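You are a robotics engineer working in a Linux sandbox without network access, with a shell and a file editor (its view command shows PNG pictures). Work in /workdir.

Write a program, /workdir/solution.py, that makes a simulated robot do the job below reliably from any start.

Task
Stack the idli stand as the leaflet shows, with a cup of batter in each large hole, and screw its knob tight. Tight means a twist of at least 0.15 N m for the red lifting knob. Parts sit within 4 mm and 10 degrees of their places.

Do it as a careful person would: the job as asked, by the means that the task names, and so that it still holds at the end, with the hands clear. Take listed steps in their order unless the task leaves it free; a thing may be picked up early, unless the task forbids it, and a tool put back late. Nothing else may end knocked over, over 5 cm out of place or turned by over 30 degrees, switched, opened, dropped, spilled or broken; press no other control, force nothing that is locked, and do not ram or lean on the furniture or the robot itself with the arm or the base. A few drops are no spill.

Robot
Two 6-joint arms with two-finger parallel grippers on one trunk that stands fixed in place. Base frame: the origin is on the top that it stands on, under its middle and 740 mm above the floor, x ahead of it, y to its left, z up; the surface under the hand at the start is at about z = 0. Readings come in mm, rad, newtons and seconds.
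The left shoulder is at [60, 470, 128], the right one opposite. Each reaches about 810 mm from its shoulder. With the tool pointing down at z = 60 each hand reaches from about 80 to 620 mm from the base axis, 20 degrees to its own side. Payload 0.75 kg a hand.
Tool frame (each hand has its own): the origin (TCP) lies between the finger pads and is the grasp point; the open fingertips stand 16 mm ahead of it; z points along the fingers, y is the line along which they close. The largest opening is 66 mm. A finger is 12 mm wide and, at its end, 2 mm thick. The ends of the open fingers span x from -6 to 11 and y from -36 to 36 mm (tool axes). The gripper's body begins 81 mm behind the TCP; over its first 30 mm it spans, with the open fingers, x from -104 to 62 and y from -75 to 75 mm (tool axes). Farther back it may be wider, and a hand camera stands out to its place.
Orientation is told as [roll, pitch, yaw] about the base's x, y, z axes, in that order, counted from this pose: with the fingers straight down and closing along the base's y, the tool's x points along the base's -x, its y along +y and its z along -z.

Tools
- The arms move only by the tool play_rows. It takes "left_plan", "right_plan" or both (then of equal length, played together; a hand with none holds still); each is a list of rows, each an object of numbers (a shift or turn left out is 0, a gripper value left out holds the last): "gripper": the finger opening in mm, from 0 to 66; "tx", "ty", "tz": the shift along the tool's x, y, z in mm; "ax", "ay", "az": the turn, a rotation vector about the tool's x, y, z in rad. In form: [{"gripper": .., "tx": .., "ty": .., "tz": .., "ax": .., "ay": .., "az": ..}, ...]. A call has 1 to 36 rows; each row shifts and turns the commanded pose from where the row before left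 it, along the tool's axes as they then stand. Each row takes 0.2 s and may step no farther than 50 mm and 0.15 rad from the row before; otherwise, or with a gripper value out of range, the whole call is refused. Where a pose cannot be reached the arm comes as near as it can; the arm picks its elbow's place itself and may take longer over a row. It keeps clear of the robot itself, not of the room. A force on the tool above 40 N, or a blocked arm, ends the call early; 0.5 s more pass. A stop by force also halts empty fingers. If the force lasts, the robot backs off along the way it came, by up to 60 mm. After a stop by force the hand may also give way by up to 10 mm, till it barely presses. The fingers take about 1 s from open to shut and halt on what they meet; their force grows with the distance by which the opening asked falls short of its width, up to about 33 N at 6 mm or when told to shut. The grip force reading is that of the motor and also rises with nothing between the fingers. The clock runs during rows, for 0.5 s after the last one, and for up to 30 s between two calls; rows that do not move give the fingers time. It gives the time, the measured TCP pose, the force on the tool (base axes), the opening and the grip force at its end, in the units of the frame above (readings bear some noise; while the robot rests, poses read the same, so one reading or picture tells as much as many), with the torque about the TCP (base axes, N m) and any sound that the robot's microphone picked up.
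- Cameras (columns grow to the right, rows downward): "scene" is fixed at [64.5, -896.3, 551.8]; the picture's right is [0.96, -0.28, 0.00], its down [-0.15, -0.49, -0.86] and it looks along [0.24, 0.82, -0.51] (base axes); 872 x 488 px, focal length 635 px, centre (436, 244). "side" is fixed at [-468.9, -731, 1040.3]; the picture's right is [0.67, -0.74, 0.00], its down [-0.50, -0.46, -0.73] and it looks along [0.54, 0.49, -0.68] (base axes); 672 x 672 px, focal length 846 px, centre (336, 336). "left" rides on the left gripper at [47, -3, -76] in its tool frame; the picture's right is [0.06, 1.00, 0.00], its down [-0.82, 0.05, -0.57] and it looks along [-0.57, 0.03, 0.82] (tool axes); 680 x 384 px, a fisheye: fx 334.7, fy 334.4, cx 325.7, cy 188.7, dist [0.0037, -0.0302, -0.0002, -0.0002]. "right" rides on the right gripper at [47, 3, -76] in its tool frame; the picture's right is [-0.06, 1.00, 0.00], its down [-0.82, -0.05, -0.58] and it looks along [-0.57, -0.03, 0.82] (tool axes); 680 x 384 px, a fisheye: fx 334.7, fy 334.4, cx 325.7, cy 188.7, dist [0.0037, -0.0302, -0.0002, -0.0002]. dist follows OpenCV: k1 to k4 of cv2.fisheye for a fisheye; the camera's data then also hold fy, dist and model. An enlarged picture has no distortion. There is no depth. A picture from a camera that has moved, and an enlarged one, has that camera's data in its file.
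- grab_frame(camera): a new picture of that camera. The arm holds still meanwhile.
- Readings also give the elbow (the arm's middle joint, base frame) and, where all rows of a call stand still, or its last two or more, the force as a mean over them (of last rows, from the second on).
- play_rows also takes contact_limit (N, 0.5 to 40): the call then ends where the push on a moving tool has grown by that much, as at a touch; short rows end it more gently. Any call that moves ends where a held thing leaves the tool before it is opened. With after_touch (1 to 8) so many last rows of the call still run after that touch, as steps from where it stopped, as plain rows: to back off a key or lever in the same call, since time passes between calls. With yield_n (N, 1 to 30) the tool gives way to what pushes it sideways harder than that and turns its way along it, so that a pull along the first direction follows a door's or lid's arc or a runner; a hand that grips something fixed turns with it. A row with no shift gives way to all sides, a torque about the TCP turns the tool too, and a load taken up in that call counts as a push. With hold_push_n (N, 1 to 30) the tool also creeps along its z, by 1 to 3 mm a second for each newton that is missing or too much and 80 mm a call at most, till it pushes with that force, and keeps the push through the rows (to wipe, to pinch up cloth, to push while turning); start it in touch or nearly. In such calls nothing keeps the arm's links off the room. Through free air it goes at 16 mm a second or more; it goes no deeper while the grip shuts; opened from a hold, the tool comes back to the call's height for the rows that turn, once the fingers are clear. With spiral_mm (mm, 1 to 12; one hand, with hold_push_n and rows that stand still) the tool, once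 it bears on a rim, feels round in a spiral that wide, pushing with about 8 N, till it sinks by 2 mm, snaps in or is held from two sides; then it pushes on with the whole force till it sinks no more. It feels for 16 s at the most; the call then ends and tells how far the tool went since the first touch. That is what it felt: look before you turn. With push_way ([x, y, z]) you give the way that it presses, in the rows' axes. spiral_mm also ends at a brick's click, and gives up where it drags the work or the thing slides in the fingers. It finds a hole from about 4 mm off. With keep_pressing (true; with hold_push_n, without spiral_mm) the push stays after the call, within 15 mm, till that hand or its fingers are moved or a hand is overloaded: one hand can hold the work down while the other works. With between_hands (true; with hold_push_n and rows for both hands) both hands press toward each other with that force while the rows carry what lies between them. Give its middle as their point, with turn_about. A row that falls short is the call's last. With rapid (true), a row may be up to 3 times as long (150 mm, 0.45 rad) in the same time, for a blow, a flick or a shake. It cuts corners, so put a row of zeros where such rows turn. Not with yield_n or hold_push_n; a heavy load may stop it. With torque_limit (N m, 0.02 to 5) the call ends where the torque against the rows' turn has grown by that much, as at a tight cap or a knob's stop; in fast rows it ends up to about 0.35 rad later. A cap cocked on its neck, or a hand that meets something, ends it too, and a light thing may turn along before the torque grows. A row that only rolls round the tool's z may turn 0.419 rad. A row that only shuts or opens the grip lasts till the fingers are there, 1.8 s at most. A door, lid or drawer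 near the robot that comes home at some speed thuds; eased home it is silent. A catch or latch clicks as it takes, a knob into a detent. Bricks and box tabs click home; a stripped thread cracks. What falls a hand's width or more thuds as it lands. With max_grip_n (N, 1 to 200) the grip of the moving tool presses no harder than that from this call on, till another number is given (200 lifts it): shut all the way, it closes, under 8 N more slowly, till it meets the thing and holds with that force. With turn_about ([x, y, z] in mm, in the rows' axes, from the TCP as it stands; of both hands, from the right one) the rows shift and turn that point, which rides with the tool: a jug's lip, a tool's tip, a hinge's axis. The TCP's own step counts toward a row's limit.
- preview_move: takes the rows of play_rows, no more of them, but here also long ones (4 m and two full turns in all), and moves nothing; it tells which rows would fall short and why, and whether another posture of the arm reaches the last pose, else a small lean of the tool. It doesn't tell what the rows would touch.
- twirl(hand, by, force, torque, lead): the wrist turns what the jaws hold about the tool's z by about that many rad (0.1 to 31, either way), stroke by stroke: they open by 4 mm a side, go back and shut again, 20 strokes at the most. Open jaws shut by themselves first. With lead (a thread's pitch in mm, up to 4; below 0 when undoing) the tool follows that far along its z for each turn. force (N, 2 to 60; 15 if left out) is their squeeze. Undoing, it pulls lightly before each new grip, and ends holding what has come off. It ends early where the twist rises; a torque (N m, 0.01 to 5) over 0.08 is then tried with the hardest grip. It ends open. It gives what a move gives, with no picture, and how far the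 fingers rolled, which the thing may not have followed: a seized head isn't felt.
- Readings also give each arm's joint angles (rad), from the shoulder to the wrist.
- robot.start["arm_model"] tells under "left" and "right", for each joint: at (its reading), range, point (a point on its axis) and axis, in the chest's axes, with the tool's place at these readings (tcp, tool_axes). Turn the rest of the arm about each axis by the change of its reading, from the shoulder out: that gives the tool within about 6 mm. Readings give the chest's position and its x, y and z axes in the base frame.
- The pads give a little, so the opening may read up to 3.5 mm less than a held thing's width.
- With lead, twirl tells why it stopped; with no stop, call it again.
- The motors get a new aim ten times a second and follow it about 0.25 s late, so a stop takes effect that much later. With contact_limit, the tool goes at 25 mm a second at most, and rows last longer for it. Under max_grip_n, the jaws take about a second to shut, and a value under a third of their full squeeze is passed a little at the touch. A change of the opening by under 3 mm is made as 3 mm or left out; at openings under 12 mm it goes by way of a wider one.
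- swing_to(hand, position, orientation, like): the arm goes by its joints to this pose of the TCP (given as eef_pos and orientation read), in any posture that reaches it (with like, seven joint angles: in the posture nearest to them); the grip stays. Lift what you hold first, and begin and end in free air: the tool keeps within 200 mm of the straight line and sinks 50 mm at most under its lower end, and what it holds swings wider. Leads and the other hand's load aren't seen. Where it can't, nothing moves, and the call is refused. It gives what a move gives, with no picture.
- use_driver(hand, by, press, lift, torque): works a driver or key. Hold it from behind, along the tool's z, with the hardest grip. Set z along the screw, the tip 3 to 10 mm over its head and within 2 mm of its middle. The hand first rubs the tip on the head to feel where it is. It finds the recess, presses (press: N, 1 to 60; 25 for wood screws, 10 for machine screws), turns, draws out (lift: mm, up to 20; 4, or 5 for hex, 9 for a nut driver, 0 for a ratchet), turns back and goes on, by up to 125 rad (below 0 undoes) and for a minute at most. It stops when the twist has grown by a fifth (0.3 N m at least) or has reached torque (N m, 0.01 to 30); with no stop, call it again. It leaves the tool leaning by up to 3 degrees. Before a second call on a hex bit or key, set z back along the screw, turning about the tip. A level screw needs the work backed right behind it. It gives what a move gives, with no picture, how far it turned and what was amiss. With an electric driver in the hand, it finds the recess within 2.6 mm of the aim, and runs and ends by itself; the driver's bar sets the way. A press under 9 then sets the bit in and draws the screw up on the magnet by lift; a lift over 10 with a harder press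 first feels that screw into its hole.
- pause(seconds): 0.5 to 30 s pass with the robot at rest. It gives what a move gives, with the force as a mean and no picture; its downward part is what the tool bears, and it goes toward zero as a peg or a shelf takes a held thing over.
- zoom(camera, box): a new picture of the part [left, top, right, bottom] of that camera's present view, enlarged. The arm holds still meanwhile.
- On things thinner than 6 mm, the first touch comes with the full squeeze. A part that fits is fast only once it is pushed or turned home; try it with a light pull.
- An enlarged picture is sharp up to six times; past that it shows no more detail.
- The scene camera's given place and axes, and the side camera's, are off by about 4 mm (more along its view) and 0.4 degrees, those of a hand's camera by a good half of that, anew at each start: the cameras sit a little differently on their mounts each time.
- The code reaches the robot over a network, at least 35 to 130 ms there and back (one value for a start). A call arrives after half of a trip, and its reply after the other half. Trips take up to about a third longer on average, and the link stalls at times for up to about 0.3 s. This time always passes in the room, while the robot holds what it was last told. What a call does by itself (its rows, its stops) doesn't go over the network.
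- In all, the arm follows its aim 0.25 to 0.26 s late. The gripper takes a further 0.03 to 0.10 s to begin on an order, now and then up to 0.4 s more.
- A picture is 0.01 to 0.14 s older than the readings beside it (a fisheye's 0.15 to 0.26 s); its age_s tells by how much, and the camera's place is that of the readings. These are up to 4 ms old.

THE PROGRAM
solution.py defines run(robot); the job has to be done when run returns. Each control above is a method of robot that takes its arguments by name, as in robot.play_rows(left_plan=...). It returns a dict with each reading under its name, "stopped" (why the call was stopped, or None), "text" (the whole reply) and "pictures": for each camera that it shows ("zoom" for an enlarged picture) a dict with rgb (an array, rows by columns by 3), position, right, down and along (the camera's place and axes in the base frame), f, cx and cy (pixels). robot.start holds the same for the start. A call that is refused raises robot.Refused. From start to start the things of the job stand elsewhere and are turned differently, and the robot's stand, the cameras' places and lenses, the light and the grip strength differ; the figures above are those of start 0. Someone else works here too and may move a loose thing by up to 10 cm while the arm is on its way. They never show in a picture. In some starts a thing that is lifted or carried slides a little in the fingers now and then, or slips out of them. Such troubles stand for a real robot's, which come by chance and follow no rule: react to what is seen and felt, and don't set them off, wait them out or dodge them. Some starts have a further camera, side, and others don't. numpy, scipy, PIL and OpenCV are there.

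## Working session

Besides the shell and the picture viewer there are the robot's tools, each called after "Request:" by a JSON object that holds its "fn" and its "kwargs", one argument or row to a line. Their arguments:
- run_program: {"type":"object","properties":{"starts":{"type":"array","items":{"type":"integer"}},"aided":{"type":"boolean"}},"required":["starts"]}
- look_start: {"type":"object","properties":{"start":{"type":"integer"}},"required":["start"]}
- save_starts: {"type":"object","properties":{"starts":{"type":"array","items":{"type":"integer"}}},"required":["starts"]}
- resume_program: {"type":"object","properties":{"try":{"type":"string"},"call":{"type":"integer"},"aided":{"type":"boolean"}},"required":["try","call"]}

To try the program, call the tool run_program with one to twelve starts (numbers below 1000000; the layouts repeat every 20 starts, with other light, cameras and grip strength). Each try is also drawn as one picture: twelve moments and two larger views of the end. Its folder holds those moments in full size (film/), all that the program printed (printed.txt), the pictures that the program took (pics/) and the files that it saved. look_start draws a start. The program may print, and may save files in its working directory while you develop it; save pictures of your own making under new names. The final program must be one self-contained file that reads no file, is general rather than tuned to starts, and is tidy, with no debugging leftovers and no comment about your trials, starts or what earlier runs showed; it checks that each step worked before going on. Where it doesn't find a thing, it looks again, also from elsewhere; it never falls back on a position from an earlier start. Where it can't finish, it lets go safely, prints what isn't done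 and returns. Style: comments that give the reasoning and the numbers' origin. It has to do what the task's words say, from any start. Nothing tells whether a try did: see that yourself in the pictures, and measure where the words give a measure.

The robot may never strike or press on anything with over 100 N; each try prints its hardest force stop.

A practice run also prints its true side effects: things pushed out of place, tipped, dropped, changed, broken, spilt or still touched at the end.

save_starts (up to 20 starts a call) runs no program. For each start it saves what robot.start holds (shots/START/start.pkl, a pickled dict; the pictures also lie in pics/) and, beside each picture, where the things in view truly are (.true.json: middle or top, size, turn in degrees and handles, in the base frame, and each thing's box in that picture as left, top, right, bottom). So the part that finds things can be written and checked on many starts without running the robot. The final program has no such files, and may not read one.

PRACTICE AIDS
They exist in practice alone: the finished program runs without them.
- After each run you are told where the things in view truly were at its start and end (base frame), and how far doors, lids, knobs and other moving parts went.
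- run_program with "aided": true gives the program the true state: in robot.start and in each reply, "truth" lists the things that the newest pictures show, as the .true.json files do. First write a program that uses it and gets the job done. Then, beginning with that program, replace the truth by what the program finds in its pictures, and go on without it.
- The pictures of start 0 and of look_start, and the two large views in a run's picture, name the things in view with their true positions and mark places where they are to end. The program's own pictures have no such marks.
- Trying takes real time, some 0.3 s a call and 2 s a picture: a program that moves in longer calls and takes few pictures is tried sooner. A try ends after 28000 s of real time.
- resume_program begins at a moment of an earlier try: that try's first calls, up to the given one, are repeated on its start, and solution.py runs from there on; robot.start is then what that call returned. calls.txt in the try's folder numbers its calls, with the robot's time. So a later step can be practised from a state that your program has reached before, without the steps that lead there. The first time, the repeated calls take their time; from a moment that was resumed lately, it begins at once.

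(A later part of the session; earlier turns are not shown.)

```bash
cd /workdir && cat dev/survey.py
```

```text
# ---------------------------------------------------------------- finding the parts

def level_distance(first, second):
    return np.hypot(*(first[:2] - second[:2]))


class Survey:
    """Looks over the table with the hand cameras, calibrates the arms and lists the parts."""

    def __init__(self, scene):
        self.scene, self.arms = scene, scene.arms
        self.calibration = Calibration(self.arms)
        self.plate_marks, self.pictures = [], []
        self.misses = []  # places where a part was expected and not seen

    def look_at(self, arm, point, distance, turns=(0, 40, -40), leans=(-18, 0, 15, 30)):
        tool = self.scene.viewpoint(arm, np.asarray(point, float), distance, turns, leans)
        if tool is None:
            return None
        self.scene.travel(arm, tool)
        return arm.look()

    def look_round(self, arm, point, distance):
        """Pictures of one place from up to three sides."""
        for turn in (0, 70, -70):
            picture = self.look_at(arm, point, distance, (turn, turn + 20, turn - 20), (-10, 5, -25, 20))
            if picture:
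                yield picture

    def scan(self, arm, turn=0):
        """Pictures of all that the arm reaches on the table, each place in at least two."""
        inward = -np.sign(arm.shoulder[1])
        for column, bearing in enumerate((0, 27, 54)):
            for radius in (190, 300, 410, 520)[::(-1) ** column]:
                point = arm.shoulder * [1, 1, 0] + rotation(UP * inward * bearing * DEG) @ [radius, 0, 0]
                picture = self.look_at(arm, point, 310, (turn, 0))
                if picture:
                    yield picture

    def calibrate_on_plates(self, picture):
        camera = picture.camera
        for seen in PLATE.find(picture, 14, camera[:3, 3] + 120 * camera[:3, 2], 260):
            if seen.match < 0.8:  # true plates match better; the leaflet's drawings reach 0.73
                continue
            frame = seen.in_base
            # Two plates are never within 90 mm of each other.
            mark = next((mark for mark in self.plate_marks if level_distance(mark.point, frame[:3, 3]) < 90), None)
            if mark is None or self.calibration.surprise(seen, mark) > 5:  # new, or it was moved
                self.plate_marks = [other for other in self.plate_marks if other is not mark]
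                mark = Mark([*frame[:2, 3], 14], yaw_of(frame), 10)
                self.plate_marks.append(mark)
            self.calibration.add(seen, mark)
            self.calibration.solve(3)

    def sightings(self, kind, picture):
        """The parts of this kind in a picture that are neither drawn on the leaflet nor on the stand."""
        scene = self.scene
        return [seen for seen in kind.find(picture, kind.rest, picture.camera[:3, 3], 260)
                if scene.leaflet.distance(seen.at_height(kind.rest)[None])[0] > 0
                and level_distance(seen.at_height(kind.rest), scene.stand.tip[:3, 3]) > PLATE.radius]

    @staticmethod
    def agreed(kind, sightings):
        """Groups of sightings that put a part on the same spot, the surest first."""
        groups = []
        for seen in sightings:
            point = seen.at_height(kind.rest)
            group = next((group for group in groups if level_distance(group[0].at_height(kind.rest), point) < 9), None)
            groups.append([seen]) if group is None else group.append(seen)
        return sorted((group for group in groups if len(group) > 1),
                      key=lambda group: -sum(seen.match ** 4 for seen in group))

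    def first(self):
        scene, calibration = self.scene, self.calibration
        for arm in self.arms:
            self.calibrate_on_plates(arm.whole_picture)
        for arm in self.arms:
            scene.park(arm)
        for turn in (0, 50, -50):
            for arm in self.arms:
                for picture in self.scan(arm, turn):
                    self.calibrate_on_plates(picture)
                    self.pictures.append(picture)
                scene.park(arm)
            if len(self.plate_marks) >= 3:
                break
        else:
            raise Stuck('the base and its two plates were not all found')
        # The base's sheet stands on feet, 17 mm higher than the plates lie.
        self.plate_marks.sort(key=lambda mark: -mark.point[2])
        for mark, height in zip(self.plate_marks, (STAND_SHEET, PLATE.rest, PLATE.rest)):
            mark.height, mark.height_spread = height, 0.2
        calibration.solve(4)
        base = self.plate_marks[0]
        scene.stand = Stand(base.frame)
        scene.fence_off_leaflet(max(mark.point[0] for mark in self.plate_marks) + PLATE.radius, base.point[1])
        marks = [(PLATE, mark) for mark in self.plate_marks[1:3]]
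        for kind, count in ((CUP, 12), (SPACER, 3), (WASHER, 1), (KNOB, 1)):
            groups = self.agreed(kind, [seen for picture in self.pictures for seen in self.sightings(kind, picture)])
            dbg('groups', kind.name, [(len(g), *g[0].at_height(kind.rest)[:2].round().astype(int).tolist()) for g in groups])
            for group in groups[:count]:
                marks.append((kind, Mark(group[0].at_height(kind.rest), height_spread=0.3)))
                for seen in group:
                    calibration.add(seen, marks[-1][1], whole=False)
        calibration.solve(4)
        scene.stand = Stand(base.frame)
        scene.loose = [Part(kind, mark.frame) for kind, mark in marks]
        scene.unknown = []

    def search(self, arm, kind, near=None):
        """Look for a part that is not on the list, round a place first and then all over the table.

        Where a close look has just shown nothing, a find counts only if there is no other.
        """
        scene, sightings, unlisted = self.scene, [], []
        nearby = [] if near is None else self.look_round(arm, [*near[:2], kind.rest], 290)
        for picture in itertools.chain(nearby, self.scan(arm, 0), self.scan(arm, 50)):
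            sightings += self.sightings(kind, picture)
            found = [Part(kind, self.resting_pose(kind, group)) for group in self.agreed(kind, sightings)]
            unlisted = [part for part in found if all(
                level_distance(part.point, other.point) > kind.radius for other in scene.loose if other.kind is kind)]
            fresh = [part for part in unlisted if all(level_distance(part.point, miss) > 4 for miss in self.misses)]
            if fresh:
                unlisted = fresh
                break
        dbg('search', kind.name, near, [part.point for part in unlisted])
        scene.loose += unlisted[:1]

    @staticmethod
    def resting_pose(kind, group):
        """Where a group's lines of sight meet best: with the part as it was laid out, on a tray or on the table."""
        def scatter(z):
            return np.std([seen.at_height(z) for seen in group], axis=0).sum()

        z = min((kind.rest, TRAY_FLOOR + kind.height, kind.height), key=lambda z: scatter(z) + 0.3 * (z != kind.rest))
        return level_pose(np.mean([seen.at_height(z) for seen in group], axis=0), yaw_of(group[0].in_base))

    def sight_stand(self, picture, solids=()):
        """Correct the stand's place by a picture from close by; tells whether it shows the stand there."""
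        scene, stand = self.scene, self.scene.stand
        solids = [*solids, *stand.solids([TIERS]), *(solid.at(picture.tool) for solid in scene.load(picture.arm))]
        seen = picture.fit(stand.outline, stand.plate, [4, 4, 0.3, 0.002, 0.002, 0.05], 4, solids)
        dbg('stand', seen and (round(seen.match, 2), round(seen.cover, 2), difference(seen.in_base, stand.plate)[[0, 1, 5]].round(3)))
        if seen is None or seen.match < 0.55:
            return False
        stand.set_plate(level_pose(seen.at_height(stand.plate[2, 3]), yaw_of(seen.in_base)))
        return True

    def sight_post(self, picture):
        """The same by the post's top, enlarged from that picture; plates have play, so this is surer."""
        stand = self.scene.stand
        picture = picture.arm.look_closely(stand.tip[:3, 3], 30)
        solids = [solid for part in stand.parts if part.kind is WASHER for solid in part.solids(stand.plate)]
        guess = picture.seek(post_outline, stand.tip, 4, np.arange(-8, 9, 2) * DEG, solids)
        seen = picture.fit(post_outline, guess, [2, 2, 0.05, 0.001, 0.001, 0.05], 0.4, solids)
        dbg('post', seen and (round(seen.match, 2), round(seen.cover, 2), difference(seen.in_base, stand.tip)[[0, 1, 5]].round(3)))
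        if seen is None or seen.match < 0.55:
            return False
        stand.set_tip(level_pose(seen.at_height(stand.tip[2, 3]), yaw_of(seen.in_base)))
        return True

    def find_stand(self, arm):
        """Find the stand from above, even if it was moved by 10 cm."""
        stand = self.scene.stand
        for picture in self.look_round(arm, stand.plate[:3, 3], 260):
            if self.sight_stand(picture):
                return
            known = stand.plate
            outline = stand.outline(UP * 260)
            for guess in picture.matches(outline, known[2, 3], known[:3, 3], 130, 2.0, np.arange(0, 360, 6) * DEG, 0.1)[:3]:
                stand.set_plate(guess)
                if self.sight_stand(picture):
                    return
            stand.set_plate(known)
        raise Setback('the stand is not to be seen')

    def circle_stand(self, arm, mark):
        """Calibrate on the stand from close by, in postures like those of the work."""
        for turn, lean, distance in ((0, 15, 210), (60, -10, 200), (100, -29, 190), (145, -25, 230),
                                     (30, 0, 250), (-50, -10, 200), (-100, -29, 190), (-145, -25, 230)):
            picture = self.look_at(arm, mark.point, distance, (turn, turn + 15, turn - 15), (lean, lean + 12))
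            seen = picture and picture.fit(PLATE.outline, mark.frame, PLATE.spread, 5, self.scene.stand.solids([TIERS]))
            dbg('circle', seen and (round(seen.match, 2), round(seen.cover, 2), round(self.calibration.surprise(seen, mark), 1)))
            if seen and seen.match > 0.8 and seen.cover > 0.35 and self.calibration.surprise(seen, mark) < 8:
                self.calibration.add(seen, mark)
                self.calibration.solve()
                self.scene.stand = Stand(level_pose([*mark.point[:2], STAND_SHEET], mark.state[3]))

    def free_spot(self):
        """Where both arms can work on the stand, and its feet stay off the green trays and the parts."""
        scene = self.scene
        points = np.array([(x, y, 5.0) for x in range(90, 340, 6) for y in range(-200, 201, 3)])
        votes = np.zeros(len(points))
        for picture in self.pictures:
            colours, shown = picture.colours(points, scene.things())
            votes += shown * np.sign(colours[:, 1] - colours[:, 0] - 4)
        trays = points[votes > 0]

        def merit(spot):
            room = min(np.linalg.norm(trays[:, :2] - spot[:2], axis=1).min(initial=999),
                       *(level_distance(part.point, spot) - part.kind.radius for part in scene.loose))
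            # The feet stand out to 84 mm. A vertical hand reaches 532 mm from its shoulder at the knob's
            # height. Nearer than x = 220 the trunk begins to crowd the hands.
            beyond = max(max(level_distance(arm.shoulder, spot) for arm in self.arms) - 518, 0)
            return min(room, 91) - beyond - 0.05 * level_distance(spot, np.array([220, 5]))

        spot = max((np.array([x, y, STAND_SHEET]) for x in range(180, 241, 5) for y in range(-60, 61, 2)), key=merit)
        dbg('spot', spot, merit(spot), np.linalg.norm(trays[:, :2] - spot[:2], axis=1).min(initial=999))
        return spot
```

```bash
cd /workdir && cat dev/job.py
```

```text
# ---------------------------------------------------------------- the job

LOOKING_DOWN = -29  # degrees of lean at which the camera stands right above the fingertips
# How a part is held: how far under its frame the fingertips go, its width there, and the force in N.
Grip = collections.namedtuple('Grip', 'depth width force')
GRIPS = {CUP: Grip(9, 58, 15), SPACER: Grip(10, 20, 20), PLATE: Grip(-3, 20, 30), WASHER: Grip(5.5, 26, 20),
         KNOB: Grip(15, 30, 25)}
HEADINGS = np.arange(0, 360, 6) * DEG
STROKE = 4.75  # of the hand's 6.1 rad of roll; the rest is for its zero's error and for tightening
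TRIES = 8


def grip_pose(point, yaw, lean):
    """The tool pose (lean in degrees) that puts the fingers' lowest corner at point."""
    axes = tool_axes(yaw, lean * DEG)
    return pose(point - axes @ [2.5 + 5.5 * np.clip(lean / 29, -1, 1), 0, 16], axes)


def backed_off(tool, distance):
    """The tool shifted level, so that its camera sees past the held part what was under it."""
    return shifted(tool, -distance * unit(tool[:3, 0] * [1, 1, 0]))


class Job:
    """The left hand does the cups, the right one all that goes on the post."""

    def __init__(self, robot):
        self.left, self.right = self.arms = [Arm(robot, name) for name in ('left', 'right')]
        self.scene = Scene(self.arms)
        self.survey = Survey(self.scene)
        self.taken_from = None  # the pose at which the part in hand was picked up
        self.let_go_at = None   # where a part left the fingers, as long as it is not known where it went
        self.idle_twists = []   # the torque readings while the knob ran free

    def other(self, arm):
        return self.right if arm is self.left else self.left

    # ------------------------------------------------------------ holding things

    @staticmethod
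    def has_width(arm, width):
        """The pads give, so the opening reads up to 3.5 mm less than what they hold."""
        return -4.5 < arm.gap - width < 2.5

    def fetch(self, arm, kind, lean, plate_heading=None):
        """Pick up the loose part of this kind that is nearest to the stand, unless one is in hand."""
        scene, grip = self.scene, GRIPS[kind]
        if scene.held[arm]:
            return scene.held[arm]
        if not any(part.kind is kind for part in scene.loose):
            self.survey.search(arm, kind)
        part = min((part for part in scene.loose if part.kind is kind), default=None,
                   key=lambda part: level_distance(part.point, scene.stand.tip[:3, 3]))
        if part is None:
            raise Stuck(f'no {kind.name} is left to be found')
        depth, top = grip.depth, HUB_TOP * (kind is PLATE)
        if kind is WASHER and part.point[2] < WASHER.rest - 5:  # off its pedestal only upright fingers get at it
            lean, depth = 0, WASHER.height + 1

        def at(z, yaw):
            return grip_pose(part.point + UP * z, yaw, lean)

        def cost(yaw):
            """Turning takes time, and a plate should come to the post with the hand turned as planned."""
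            amiss = 0 if plate_heading is None else wrap(yaw - yaw_of(part.frame) - plate_heading, np.pi / 2)
            return abs(wrap(yaw - heading(arm.tool))) + 20 * abs(amiss)

        hover = max(CLUTTER_TOP - part.point[2], top) + 14
        lifted = CLUTTER_TOP + 14 - part.point[2] + kind.height - depth
        options = [(cost(yaw), [at(z, yaw) for z in (hover, -depth, lifted)]) for yaw in HEADINGS]
        tool = scene.best_poses(arm, options, [part, CLUTTER])[0]
        scene.travel(arm, tool)
        self.sight_part(arm, part)
        arm.land(at(top + 4, heading(tool)))
        goal = at(-depth, heading(tool))
        arm.line_to(shifted(arm.tool, -UP * arm.miss(goal)[2]), 6, touching=True)
        dbg('reached', arm.miss(goal))
        if arm.miss(goal)[2] > 4:
            raise Setback(f'the fingers do not get down to the {kind.name}')
        arm.grip(0, grip.force)
        dbg('gap', arm.gap, arm.reply[arm.name + '_grasp_force'], arm.miss(goal))
        if not self.has_width(arm, grip.width):
            raise Setback(f'the fingers shut to {arm.gap:.0f} mm instead of on the {kind.name}')
        scene.loose.remove(part)
        scene.held[arm], self.taken_from = Part(kind, inverse(arm.tool) @ part.frame), part.frame
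        scene.lift(arm, CLUTTER_TOP + 8)
        self.check_grip(arm)
        return scene.held[arm]

    def sight_part(self, arm, part):
        """Correct a loose part's place from right above it. If it has gone, look for it."""
        kind, picture = part.kind, arm.look()
        seen = picture.fit(kind.outline, part.frame, kind.spread, 4)
        dbg(kind.name, 'seen', seen and (round(seen.match, 2), round(seen.cover, 2), difference(seen.in_base, part.frame)[:3].round(1)))
        if seen is None or seen.match < 0.6 or not kind.has_colour(picture, seen.in_base):
            self.scene.loose.remove(part)
            self.survey.misses.append(part.point)
            self.survey.search(arm, kind, part.point)
            raise Setback(f'the {kind.name} was no longer where it had been seen')
        part.frame = level_pose(seen.at_height(part.point[2]), yaw_of(seen.in_base))

    def check_grip(self, arm):
        kind = self.scene.held[arm].kind
        if arm.gap < GRIPS[kind].width - 8:
            raise Setback(f'the {kind.name} slipped out of the fingers')

    def measure_held(self, picture):
        """The fingers shift a part as they shut, and it may slide on the way."""
        held = self.scene.held[picture.arm]
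        for slide in (0, 4, 8):
            guess = picture.tool @ pose([0, 0, slide]) @ held.frame
            seen = picture.fit(held.kind.outline, guess, held.kind.close_spread, 3.5)
            dbg('held', slide, picture.arm.gap, seen and (round(seen.match, 2), round(seen.cover, 2), (difference(seen.in_base, picture.tool @ held.frame) * [1, 1, 1, 57, 57, 57]).round(1)))
            if seen and seen.match > 0.65:
                held.frame = seen.in_tool
                return

    def release(self, arm):
        self.let_go_at = carry(arm.tool, self.scene.held[arm].point)
        self.scene.held[arm] = None
        arm.grip(WIDE_OPEN)

    def recover(self, arm):
        """After a setback: keep a part that is still held, lifting it off the post; else open the fingers."""
        scene, held = self.scene, self.scene.held[arm]
        if held is None:
            arm.grip(WIDE_OPEN)
            return
        arm.grip(0, GRIPS[held.kind].force)
        if arm.gap < GRIPS[held.kind].width - 8:
            self.release(arm)
        elif level_distance(carry(arm.tool, held.point), scene.stand.tip[:3, 3]) < 12:
            scene.lift(arm, scene.stand.tip[2, 3] + 4)
        elif held.kind is CUP and level_distance(carry(arm.tool, held.point), scene.stand.tip[:3, 3]) < PLATE.radius:
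            scene.lift(arm, scene.stand.plate[2, 3] + CUP_BAND + 2)

    # ------------------------------------------------------------ the stand

    def bring_stand_near(self):
        """Where the stand is laid out, no hand reaches over its post with the fingers down."""
        scene, arm = self.scene, self.right
        scene.park(self.left)
        self.survey.find_stand(arm)
        spot, base = self.survey.free_spot(), scene.stand.plate
        if level_distance(spot, base[:3, 3]) < 10:
            return
        # With its axes toward the left shoulder, no hole lies right behind the post.
        toward = np.arctan2(*(spot - self.left.shoulder)[1::-1])
        target = level_pose(spot, yaw_of(base) + np.clip(wrap(toward - yaw_of(base), np.pi / 2), -20 * DEG, 20 * DEG))
        options = []
        for quarter, lean in itertools.product(range(4), (-29, 20, 30, 40, 50, 60)):
            grip = pose(UP * 95, tool_axes(quarter * np.pi / 2, lean * DEG)) @ pose([-2, 0, -6])
            before = grip @ pose([0, 0, -45])
            options.append((abs(lean) / 10, [base @ before, base @ grip, shifted(base @ grip, UP * 20),
                                             shifted(target @ grip, UP * 20), target @ before]))
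        before, grip = scene.best_poses(arm, options)[:2]
        dbg('stand grip', np.degrees(heading(grip)), np.degrees(np.arcsin(-grip[2, 0])))
        scene.travel(arm, before)
        if not self.survey.sight_stand(arm.look()):
            raise Setback('the stand was no longer where it had been seen')
        arm.line_to(scene.stand.plate @ inverse(base) @ grip, 12)
        arm.grip(0, 30)
        if not self.has_width(arm, 8):
            raise Setback(f'the fingers shut to {arm.gap:.0f} mm instead of on the post')
        held = inverse(arm.tool) @ scene.stand.plate
        try:
            arm.line_to(shifted(arm.tool, UP * 20), 8)
            arm.line_to(shifted(target, UP * 20) @ inverse(held), 15)
            guess = arm.tool @ held
            seen = arm.look().fit(PLATE.outline, guess, PLATE.spread, 6, Stand(guess).solids([TIERS]))
            dbg('stand in hand', seen and (round(seen.match, 2), round(seen.cover, 2), difference(seen.in_base, guess).round(2)))
            if seen and seen.match > 0.6:
                held = seen.in_tool
            arm.land(shifted(target, UP * 8) @ inverse(held), held[:3, 3], within=2.5)
        finally:  # wherever it has got to, it is set down
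            here = arm.tool @ held
            scene.stand = Stand(level_pose([*here[:2, 3], STAND_SHEET], yaw_of(here)))
            arm.line_to(shifted(scene.stand.plate, -UP) @ inverse(held), 4, touching=True)
        arm.grip(WIDE_OPEN)
        arm.line_to(arm.tool @ pose([0, 0, -45]), 15)
        self.survey.find_stand(arm)
        dbg('stand set', difference(scene.stand.plate, target))
        if level_distance(spot, scene.stand.plate[:3, 3]) > 10:
            raise Setback('the stand did not get to its place')

    def calibrate_at_stand(self):
        mark = Mark(self.scene.stand.plate[:3, 3], yaw_of(self.scene.stand.plate))
        for arm in (self.right, self.left):
            self.scene.park(self.other(arm))
            self.survey.circle_stand(arm, mark)

    def approach(self, arm, hover, sight):
        """Carry the held part to hover(), and look at it and, by sight(picture), at the stand."""
        for second_time in (False, True):
            self.scene.travel(arm, hover())
            self.check_grip(arm)
            picture = arm.look()
            self.measure_held(picture)
            if sight(picture) or second_time:
                return
            self.scene.park(arm)  # the empty hand has the freer view
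            self.survey.find_stand(self.other(arm))
            self.scene.park(self.other(arm))

    def place(self, arm, kind, seat, put):
        """Bring a part to its seat (in the uppermost plate's frame) by put(seat), and see that it is there."""
        self.scene.park(self.other(arm))
        if self.let_go_at is None:
            put(seat)
        at_stand = level_distance(self.let_go_at, self.scene.stand.tip[:3, 3]) < PLATE.radius
        seated = at_stand and self.is_seated(arm, kind, seat)
        if not seated:
            self.survey.search(arm, kind, self.let_go_at)
        self.let_go_at = None
        if not seated:
            raise Setback(f'the {kind.name} is not in its place')

    def is_seated(self, arm, kind, seat):
        """Look from where the hand is, and if that does not show the part in its seat, from other sides."""
        stand, part = self.scene.stand, Part(kind, level_pose(seat))
        for picture in itertools.chain([arm.look()], self.survey.look_round(arm, carry(stand.plate, seat), 210)):
            if kind is not PLATE:
                self.survey.sight_stand(picture, part.solids(stand.plate))
            guess = level_pose(carry(stand.plate, seat), yaw_of(stand.tip))
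            post = [POST.at(stand.tip)] * (kind is not KNOB)
            seen = picture.fit(kind.outline, guess, kind.close_spread, 6 if kind is PLATE else 3.5, post)
            dbg('seated', seen and (round(seen.match, 2), round(seen.cover, 2), (difference(seen.in_base, guess) * [1, 1, 1, 57, 57, 57]).round(1), kind.has_colour(picture, seen.in_base, post)))
            if seen is None or seen.match < 0.6 or not kind.has_colour(picture, seen.in_base, post):
                continue
            off = difference(seen.in_base, guess)
            if np.hypot(*off[:2]) < 3.5 and abs(off[2]) < 3.5 and tilt_of(seen.in_base) < 5 * DEG:
                if kind is PLATE:
                    stand.set_plate(level_pose(seen.at_height(guess[2, 3]), yaw_of(seen.in_base)))
                stand.parts = [] if kind is PLATE else stand.parts + [part]
                return True
        return False

    # ------------------------------------------------------------ cups

    def add_cup(self):
        """The holes are filled from the far side, so that the hand never reaches over a cup."""
        stand = self.scene.stand
        seats = [seat for seat in HOLES + UP * CUP_BAND if not any(np.allclose(seat, part.point) for part in stand.parts)]
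        seat = max(seats, key=lambda seat: level_distance(carry(stand.plate, seat), self.left.shoulder))
        return lambda: self.place(self.left, CUP, seat, self.put_cup)

    def put_cup(self, seat):
        scene, stand, arm = self.scene, self.scene.stand, self.left

        def point(z):
            """A cup turns its plate as it slides in: aim it so that the plates' holes come in line."""
            turn = np.clip(stand.turn_to_post(yaw_of(stand.plate)), -2 * DEG, 2 * DEG)
            return carry(stand.plate, rotation(UP * turn) @ seat + UP * z)

        hover = CUP.height + 8  # its foot clears the other cups
        depth = GRIPS[CUP].depth
        options = [((lean - LOOKING_DOWN) / 12, [grip_pose(point(z - depth), yaw, lean) for z in (hover, 0)])
                   for yaw in HEADINGS for lean in (LOOKING_DOWN, -24, -18, -10, 0, 12)]
        tool = scene.best_poses(arm, options, [TIERS, CLUTTER])[0]
        dbg('CUP', seat[:2], np.degrees(np.arcsin(-tool[2, 0])), np.degrees(heading(tool)))
        held = self.fetch(arm, CUP, np.degrees(np.arcsin(-tool[2, 0])))

        def goal(z, yaw):
            return level_pose(point(z), yaw) @ inverse(held.frame)

        options = [(0, [goal(z, yaw) for z in (hover, 0)]) for yaw in HEADINGS]
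        yaw = yaw_of(scene.best_poses(arm, options, [TIERS, CLUTTER], room=0)[0] @ held.frame)
        self.approach(arm, lambda: goal(hover, yaw), self.survey.sight_stand)
        arm.land(goal(CUP.height - CUP_BAND + 4, yaw), held.point, within=1.8)
        arm.line_to(goal(0.5, yaw), 5, touching=True)
        dbg('down', arm.miss(goal(0, yaw), held.point))
        if arm.miss(goal(0, yaw), held.point)[2] > 6:
            raise Setback('the cup does not go into its hole')
        self.release(arm)
        arm.line_to(shifted(arm.tool, UP * 30), 10)

    # ------------------------------------------------------------ spacers, plates and the washer

    def add_on_post(self, kind, z):
        return lambda: self.place(self.right, kind, UP * z, functools.partial(self.thread, kind))

    def thread(self, kind, seat):
        scene, stand, arm = self.scene, self.scene.stand, self.right
        tip, depth = stand.tip[2, 3], GRIPS[kind].depth
        over = tip + kind.height + 10
        # With the fingertips 83 mm under the post's tip, the camera comes within 10 mm of it.
        # The lowest parts slide the rest of the way by themselves.
        lowest = max(stand.plate[2, 3] + seat[2] + 1, tip - 83 + depth)
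        options = [(0, [grip_pose(stand.on_axis(z - depth), yaw, LOOKING_DOWN) for z in (over + 15, lowest)]) for yaw in HEADINGS]
        planned = heading(scene.best_poses(arm, options, [POST, CLUTTER])[0])
        dbg('THREAD', kind.name, np.degrees(planned))
        held = self.fetch(arm, kind, LOOKING_DOWN, planned - yaw_of(stand.tip) if kind is PLATE else None)

        def goal(z, yaw):
            return level_pose(stand.on_axis(z), yaw + stand.turn_to_post(yaw) * (kind is PLATE)) @ inverse(held.frame)

        def aside(yaw):
            """From here the post's top is seen beside the part, or through one of a plate's holes."""
            tool = goal(over, yaw)
            if kind is not PLATE:
                return backed_off(tool, 24)
            return shifted(tool, -max(HOLES @ stand.tip[:3, :3].T, key=lambda hole: hole @ tool[:3, 0]))

        options = [(0, [goal(over, yaw), goal(lowest, yaw), aside(yaw), backed_off(goal(over, yaw), 40)]) for yaw in HEADINGS]
        yaw = yaw_of(scene.best_poses(arm, options, [POST, CLUTTER], room=0)[0] @ held.frame)
        self.approach(arm, lambda: aside(yaw), self.survey.sight_post)
        foot = carry(held.frame, -UP * kind.height)
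        arm.line_to(goal(over + 2, yaw), 15)
        arm.land(goal(tip + kind.height + 4, yaw), foot, within=0.8, tries=5)
        dbg('over', arm.miss(goal(tip + kind.height + 4, yaw), foot), np.degrees(heading(arm.tool)))
        # Past the tip, past the shoulder, and home. The soft arm pushes with 1 N a mm where it is blocked.
        stages = {max(level + kind.height - 7, lowest) for level in (tip, tip - TIP + SHOULDER, 0)}
        for z in sorted(stages, reverse=True):
            arm.line_to(goal(z, yaw), 6 if z == lowest else 2.5, touching=True)
            dbg('stage', z, arm.miss(goal(z, yaw), foot))
            if arm.miss(goal(z, yaw), foot)[2] > 4:
                raise Setback(f'the {kind.name} does not slide down the post')
        self.release(arm)
        scene.travel(arm, backed_off(goal(over, yaw), 40))

    # ------------------------------------------------------------ the knob

    def stroke_start(self):
        """The hand's axes, upright and turned back as far as a stroke needs."""
        return tool_axes(np.arctan2(*(self.scene.stand.tip[:3, 3] - self.right.shoulder)[1::-1]) + STROKE / 2, 0)

    def add_knob(self):
        z = TIP - 2 * TIER + KNOB.height - 5  # the stud goes 4 mm into the bore before the thread begins
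        return lambda: self.place(self.right, KNOB, UP * z, self.start_knob)

    def start_knob(self, _):
        """Feel the knob onto the stud, and give it a first turn before letting go."""
        stand, arm = self.scene.stand, self.right
        held, axes = self.fetch(arm, KNOB, 0), self.stroke_start()

        def foot():
            return carry(held.frame, -UP * KNOB.height)

        def goal(z, sideways=0.0):
            return pose(stand.tip[:3, 3] + UP * z + axes @ ([0, sideways, 0] - foot()), axes)

        self.approach(arm, lambda: backed_off(goal(10), 20), self.survey.sight_post)
        # The bore is hidden. A touch beside it tells the height at which the knob merely rests on the stud.
        heights = []
        for sideways, options in ((5.5, {}), (0.0, {'spiral_mm': 4})):
            arm.line_to(goal(10, sideways), 10)
            arm.land(goal(4, sideways), foot(), within=1.0, tries=4)
            arm.press(6, **options)
            heights.append(carry(arm.tool, foot())[2])
            dbg('pressed', arm.miss(goal(0), foot()), arm.reply['stopped'], arm.reply['right_contact_force'])
            self.check_grip(arm)
        if heights[0] - heights[1] < 2.5:
            raise Setback('the knob does not go onto the stud')
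        arm.line_to(shifted(arm.tool, -4 * UP), touching=True)  # a light push starts the thread
        arm.roll(STROKE, 0.14, torque_limit=0.12)
        dbg('first stroke', arm.miss(goal(0), foot()), arm.reply['stopped'], arm.reply['right_moment'])
        self.release(arm)

    def grip_knob(self):
        """Turn the open hand back, centre it on the knob and shut it. Returns the height of the knob's top."""
        scene, stand, arm, grip = self.scene, self.scene.stand, self.right, GRIPS[KNOB]
        knob = stand.parts[-1]

        def goal():
            return pose(carry(stand.plate, knob.point) + UP * (FINGERTIPS[2] - grip.depth), self.stroke_start())

        if np.linalg.norm(arm.miss(goal())) > 12:
            scene.travel(arm, goal())
        else:
            arm.roll(wrap(heading(arm.tool) - heading(goal()) + np.pi - 1) - np.pi + 1, 0.4)
        guess = stand.plate @ knob.frame
        seen = arm.look().fit(KNOB.outline, guess, KNOB.close_spread, 4)
        dbg('knob', seen and (round(seen.match, 2), seen.in_base[:3, 3].round(1)), arm.miss(goal()))
        if seen and seen.match > 0.6:
            stand.set_tip(level_pose([*seen.in_base[:2, 3], stand.tip[2, 3]], yaw_of(stand.tip)))
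            knob.frame = shifted(knob.frame, UP * (seen.in_base[2, 3] - guess[2, 3]))
        miss = arm.miss(goal())
        if np.hypot(*miss[:2]) > 1.5 or abs(miss[2]) > 2.5:
            arm.line_to(shifted(goal(), UP * 6), 8)
            arm.land(goal())
        arm.grip(0, grip.force)
        if not self.has_width(arm, grip.width):
            raise Setback(f'the fingers shut to {arm.gap:.0f} mm instead of on the knob')

    def screw_knob(self):
        """Stroke by stroke till the twist rises: 8 mm of thread take ten strokes at a pitch of 1 mm."""
        arm = self.right
        for _ in range(14):
            self.grip_knob()
            ran_free = arm.roll(STROKE, 0.14, torque_limit=0.12)
            dbg('stroke', ran_free, arm.angles[5], arm.reply['right_moment'], arm.reply['right_contact_force'], arm.gap)
            if ran_free:
                self.idle_twists.append(arm.reply['right_moment'][2])
            tight = not ran_free and self.tighten()
            arm.grip(WIDE_OPEN if tight else 46)
            if tight:
                return
        raise Stuck('the knob does not get tight')

    def tighten(self):
        """Turn on in small steps, since a stop on torque springs back. Tells whether the twist is enough.

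        The readings include the joint's friction, as seen while the knob ran free. The aim of
        0.25 N m leaves room for their noise. Pressing down keeps the stand from turning along.
        """
        arm, idle = self.right, np.median(self.idle_twists or [0.1])
        arm.line_to(shifted(arm.tool, -7 * UP), touching=True)
        twists = [0.0]
        while len(twists) < 22 and min(twists[-2:]) < 0.25:
            arm.roll(0.02, 0.02)
            twists.append(arm.reply['right_moment'][2] - idle)
        dbg('twists', idle, np.round(twists, 2), arm.angles[5], arm.reply['right_contact_force'])
        return min(twists[-2:]) > 0.19

    # ------------------------------------------------------------ the whole

    def steps(self):
        """What is to be done, in the leaflet's order: a name, the hand, and the step to try."""
        yield 'finding the parts', self.right, self.survey.first
        yield 'moving the stand into reach', self.right, self.bring_stand_near
        yield 'calibrating at the stand', self.right, self.calibrate_at_stand
        for tier in (1, 2, 3):
            if tier > 1:
                yield f'the plate of tier {tier}', self.right, self.add_on_post(PLATE, TIER)
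            for number in (1, 2, 3, 4):
                yield f'cup {number} of tier {tier}', self.left, self.add_cup()
            yield f'spacer {tier}', self.right, self.add_on_post(SPACER, HUB_TOP + SPACER.height)
        yield 'the washer', self.right, self.add_on_post(WASHER, HUB_TOP + SPACER.height + WASHER.height)
        yield 'setting the knob on', self.right, self.add_knob()
        yield 'screwing the knob tight', self.right, self.screw_knob

    def persist(self, name, arm, step):
        for tried in range(TRIES):
            try:
                if tried:
                    self.recover(arm)
                return step()
            except Setback as setback:
                print(f'Setback at {name}: {setback}')
        raise Stuck(f'it failed {TRIES} times')

    def withdraw(self, arm):
        """Put back what is in hand, and get clear."""
        scene = self.scene
        if scene.held[arm]:
            goal = self.taken_from @ inverse(scene.held[arm].frame)
            scene.travel(arm, shifted(goal, UP * (CLUTTER_TOP + 12)))
            arm.line_to(goal, 6, touching=True)
            self.release(arm)
        scene.park(arm)


def run(robot):
    job = Job(robot)
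    for name, arm, step in job.steps():
        try:
            job.persist(name, arm, step)
        except Stuck as reason:
            print(f'Not done: {name} and all that follows, as {reason}.')
            break
    else:
        print('Done: the stand is stacked and its knob is tight.')
    for arm in job.arms:
        try:
            job.persist('withdrawing', arm, functools.partial(job.withdraw, arm))
        except Stuck:
            print(f'Not done: the {arm.name} hand could not withdraw.')
```

```bash
cd /workdir && sed -n 255,400p dev/core.py
```

```text
        return offsets[best] + fraction * step, peak * (merit.max(1) > 0)

    def fit(self, outline, guess, spread, reach, solids=()):
        """Move an outline from its guessed pose (base frame) onto the picture's edges.

        outline(eye) gives points and directions in the thing's frame; spread is how far the guess
        may be off (shift and turn, base axes); reach is how far edges are sought at first, in mm.
        """
        camera = self.camera
        start = frame = inverse(camera) @ guess
        to_camera = np.kron(np.eye(2), camera[:3, :3].T)
        prior = to_camera @ np.diag(1 / np.square(spread, dtype=float)) @ to_camera.T
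        widest = max(3.0, reach * self.focal[0] / np.linalg.norm(frame[:3, 3]))
        for width in [*np.geomspace(widest, 2.5, 6), 2.0]:
            model = outline(inverse(frame)[:3, 3])
            total = len(model)
            model = model[self.shows(carry(frame, model[:, :3]), solids)]
            if len(model) < 12:
                return None
            points = carry(frame, model[:, :3])
            pixels = self.project(points)
            along = unit(self.project(points + 0.05 * model[:, 3:] @ frame[:3, :3].T) - pixels)
            normals = np.c_[-along[:, 1], along[:, 0]]
            offsets, contrast = self.edge_offsets(pixels, normals, width)
            targets = pixels + offsets[:, None] * normals
            slopes = np.stack([((self.project(points + 0.01 * axis) - pixels) * normals).sum(1) / 0.01
                               for axis in np.eye(3)], 1)
            jacobian = np.c_[slopes, np.cross(points - frame[:3, 3], slopes)]
            for _ in range(4):
                miss = ((targets - self.project(carry(frame, model[:, :3]))) * normals).sum(1)
                # Grain gives slopes of up to about 3; wrong edges are damped by their distance.
                weight = np.clip((contrast - 2) / 8, 0, 1) / (1 + (miss / (0.35 * width)) ** 2) ** 2
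                information = jacobian.T @ (jacobian * weight[:, None])
                pull = jacobian.T @ (miss * weight) + prior @ difference(start, frame)
                frame = nudged(frame, np.linalg.solve(information + prior, pull))
        hits = np.count_nonzero((np.abs(miss) < 1.2) & (contrast > 3))
        return Sighting(self, frame, information, hits / len(model), hits / total)

    def seek(self, outline, guess, within, turns=(0.0,), solids=()):
        """Try all level shifts of up to within mm, and turns, and return the pose that lies best on edges.

        This goes before a fit where many edges run side by side, so that the nearest is often wrong.
        """
        to_camera, field = inverse(self.camera), edge_field(self.image)
        grain = np.linalg.norm(carry(to_camera, guess[:3, 3])) / self.focal[0]  # one pixel
        steps = np.arange(-within, within + grain, grain)
        shifts = np.array([(x, y, 0) for x in steps for y in steps])
        best, merit = guess, 0
        for turn in turns:
            frame = to_camera @ guess @ level_pose((0, 0, 0), turn)
            model = outline(inverse(frame)[:3, 3])
            model = model[self.shows(carry(frame, model[:, :3]), solids)]
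            if len(model) < 12:
                continue
            points = carry(frame, model[:, :3])
            along = self.project(points + 0.05 * model[:, 3:] @ frame[:3, :3].T) - self.project(points)
            pixels = self.project(points + (shifts @ to_camera[:3, :3].T)[:, None])
            merits = (self.sample(pixels, field) * edge_code(along)).sum(2).mean(1)
            if merits.max() > merit:
                best, merit = shifted(guess, shifts[merits.argmax()]) @ level_pose((0, 0, 0), turn), merits.max()
        return best

    def from_above(self, z, centre, half, grain):
        """The plane at height z as seen from straight above: colours, what is valid, and places."""
        steps = np.arange(-half, half + grain, grain)
        places = np.stack([*np.meshgrid(centre[0] + steps, centre[1] + steps), np.full((len(steps),) * 2, z)], -1)
        points = carry(inverse(self.camera), places)
        sparse = points[::3, ::3]
        valid = self.shows(sparse.reshape(-1, 3)).reshape(sparse.shape[:2]).repeat(3, 0).repeat(3, 1)
        return self.sample(self.project(points)), valid[:len(steps), :len(steps)], places

    def matches(self, outline, z, centre, half, grain, yaws=(0.0,), least=0.25):
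        """Level poses at which edges run as the outline's do, the best first."""
        size = np.abs(outline[:, :2]).max() + 2 * grain
        image, valid, places = self.from_above(z, centre, half + size, grain)
        field = cv2.GaussianBlur(edge_field(image) * valid[..., None], (0, 0), 1.0)
        middle = int(size / grain)
        scores = []
        for yaw in yaws:
            turn = rotation(UP * yaw)
            cells = np.round(outline[:, :3] @ turn.T / grain).astype(int) + middle
            template = np.zeros((2 * middle + 1, 2 * middle + 1, 2), np.float32)
            np.add.at(template, (cells[:, 1], cells[:, 0]), edge_code(outline[:, 3:] @ turn.T))
            scores.append(cv2.matchTemplate(field, template, cv2.TM_CCORR) / len(outline))
        best, which = np.max(scores, 0), np.argmax(scores, 0)
        peaks = (best >= cv2.dilate(best, np.ones((middle | 1,) * 2, np.uint8))) & (best > least)
        cells = sorted(zip(*np.nonzero(peaks)), key=lambda cell: -best[cell])
        return [level_pose(places[row + middle, column + middle], yaws[which[row, column]])
                for row, column in cells]


def camera_pose(data):
    axes = Rotation.from_matrix(np.array([data['right'], data['down'], data['along']]).T).as_matrix()
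    return pose(data['position'], axes)


class Sighting:
    """A thing's pose in a camera's frame. match is the share of the outline in view that lay on
    edges, cover the share of the whole outline."""

    def __init__(self, picture, frame, information, match, cover):
        self.arm, self.angles = picture.arm, picture.angles
        self.frame, self.information, self.match, self.cover = frame, information, match, cover

    @property
    def in_tool(self):
        return self.arm.true_mount() @ self.frame

    @property
    def in_base(self):
        return self.arm.true_tool(self.angles) @ self.in_tool

    def at_height(self, z):
        """Where the line of sight to the thing's origin meets the given height."""
        eye = (self.arm.true_tool(self.angles) @ self.arm.true_mount())[:3, 3]
        sight = self.in_base[:3, 3] - eye
        return eye + sight * (z - eye[2]) / sight[2]


# ---------------------------------------------------------------- arms

class Arm:
    """One arm: its true geometry (as far as calibrated) and its moves."""

    # Sizes to expect of the errors: six joint zeros, the mount's shift and tilt, the camera's shift
    # and tilt, four joints' give under gravity (rad per N m) and three link lengths.
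    ERROR_SIZES = np.r_[0.02, 0.02, 0.02, 0.06, 0.06, 0.06, [6.0] * 3, [0.01] * 3, [2.0] * 3, [0.004] * 3,
                        0.002, 0.003, 0.015, 0.015, [0.7] * 3]
    # A joint hangs below its command under its load, and friction, which grows with the load, keeps it
    # behind. In rad, and rad per N m; fitted to the commands and readings of slow moves.
    SAG = np.array([0, 0.003, 0.003, 0.012, 0.012, 0])
    PLAY = np.array([0.0045, 0.0005, 0.0015, 0.0018, 0.0018, 0.005])
    PLAY_PER_LOAD = np.array([0, 0.0017, 0.002, 0, 0, 0])

    def __init__(self, robot, name):
        self.robot, self.name = robot, name
        model, joints = robot.start['arm_model'][name], [0, 1, 3, 4, 5, 6]  # the third joint is a dummy
        chest = np.array(robot.start['chest position'])
        self.zero = np.array(model['at'])[joints]
        self.limits = np.array(model['range'])[joints]
        self.pivots = np.array(model['point'])[joints] + chest
        self.axes = unit(np.array(model['axis'])[joints])
        self.home = pose(model['tcp'] + chest, Rotation.from_matrix(np.array(model['tool_axes']).T).as_matrix())
        self.shoulder = self.pivots[1]
        self.errors = np.zeros(len(self.ERROR_SIZES))
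        self.aim = None  # the joint angles of the commanded pose, while that is known
```

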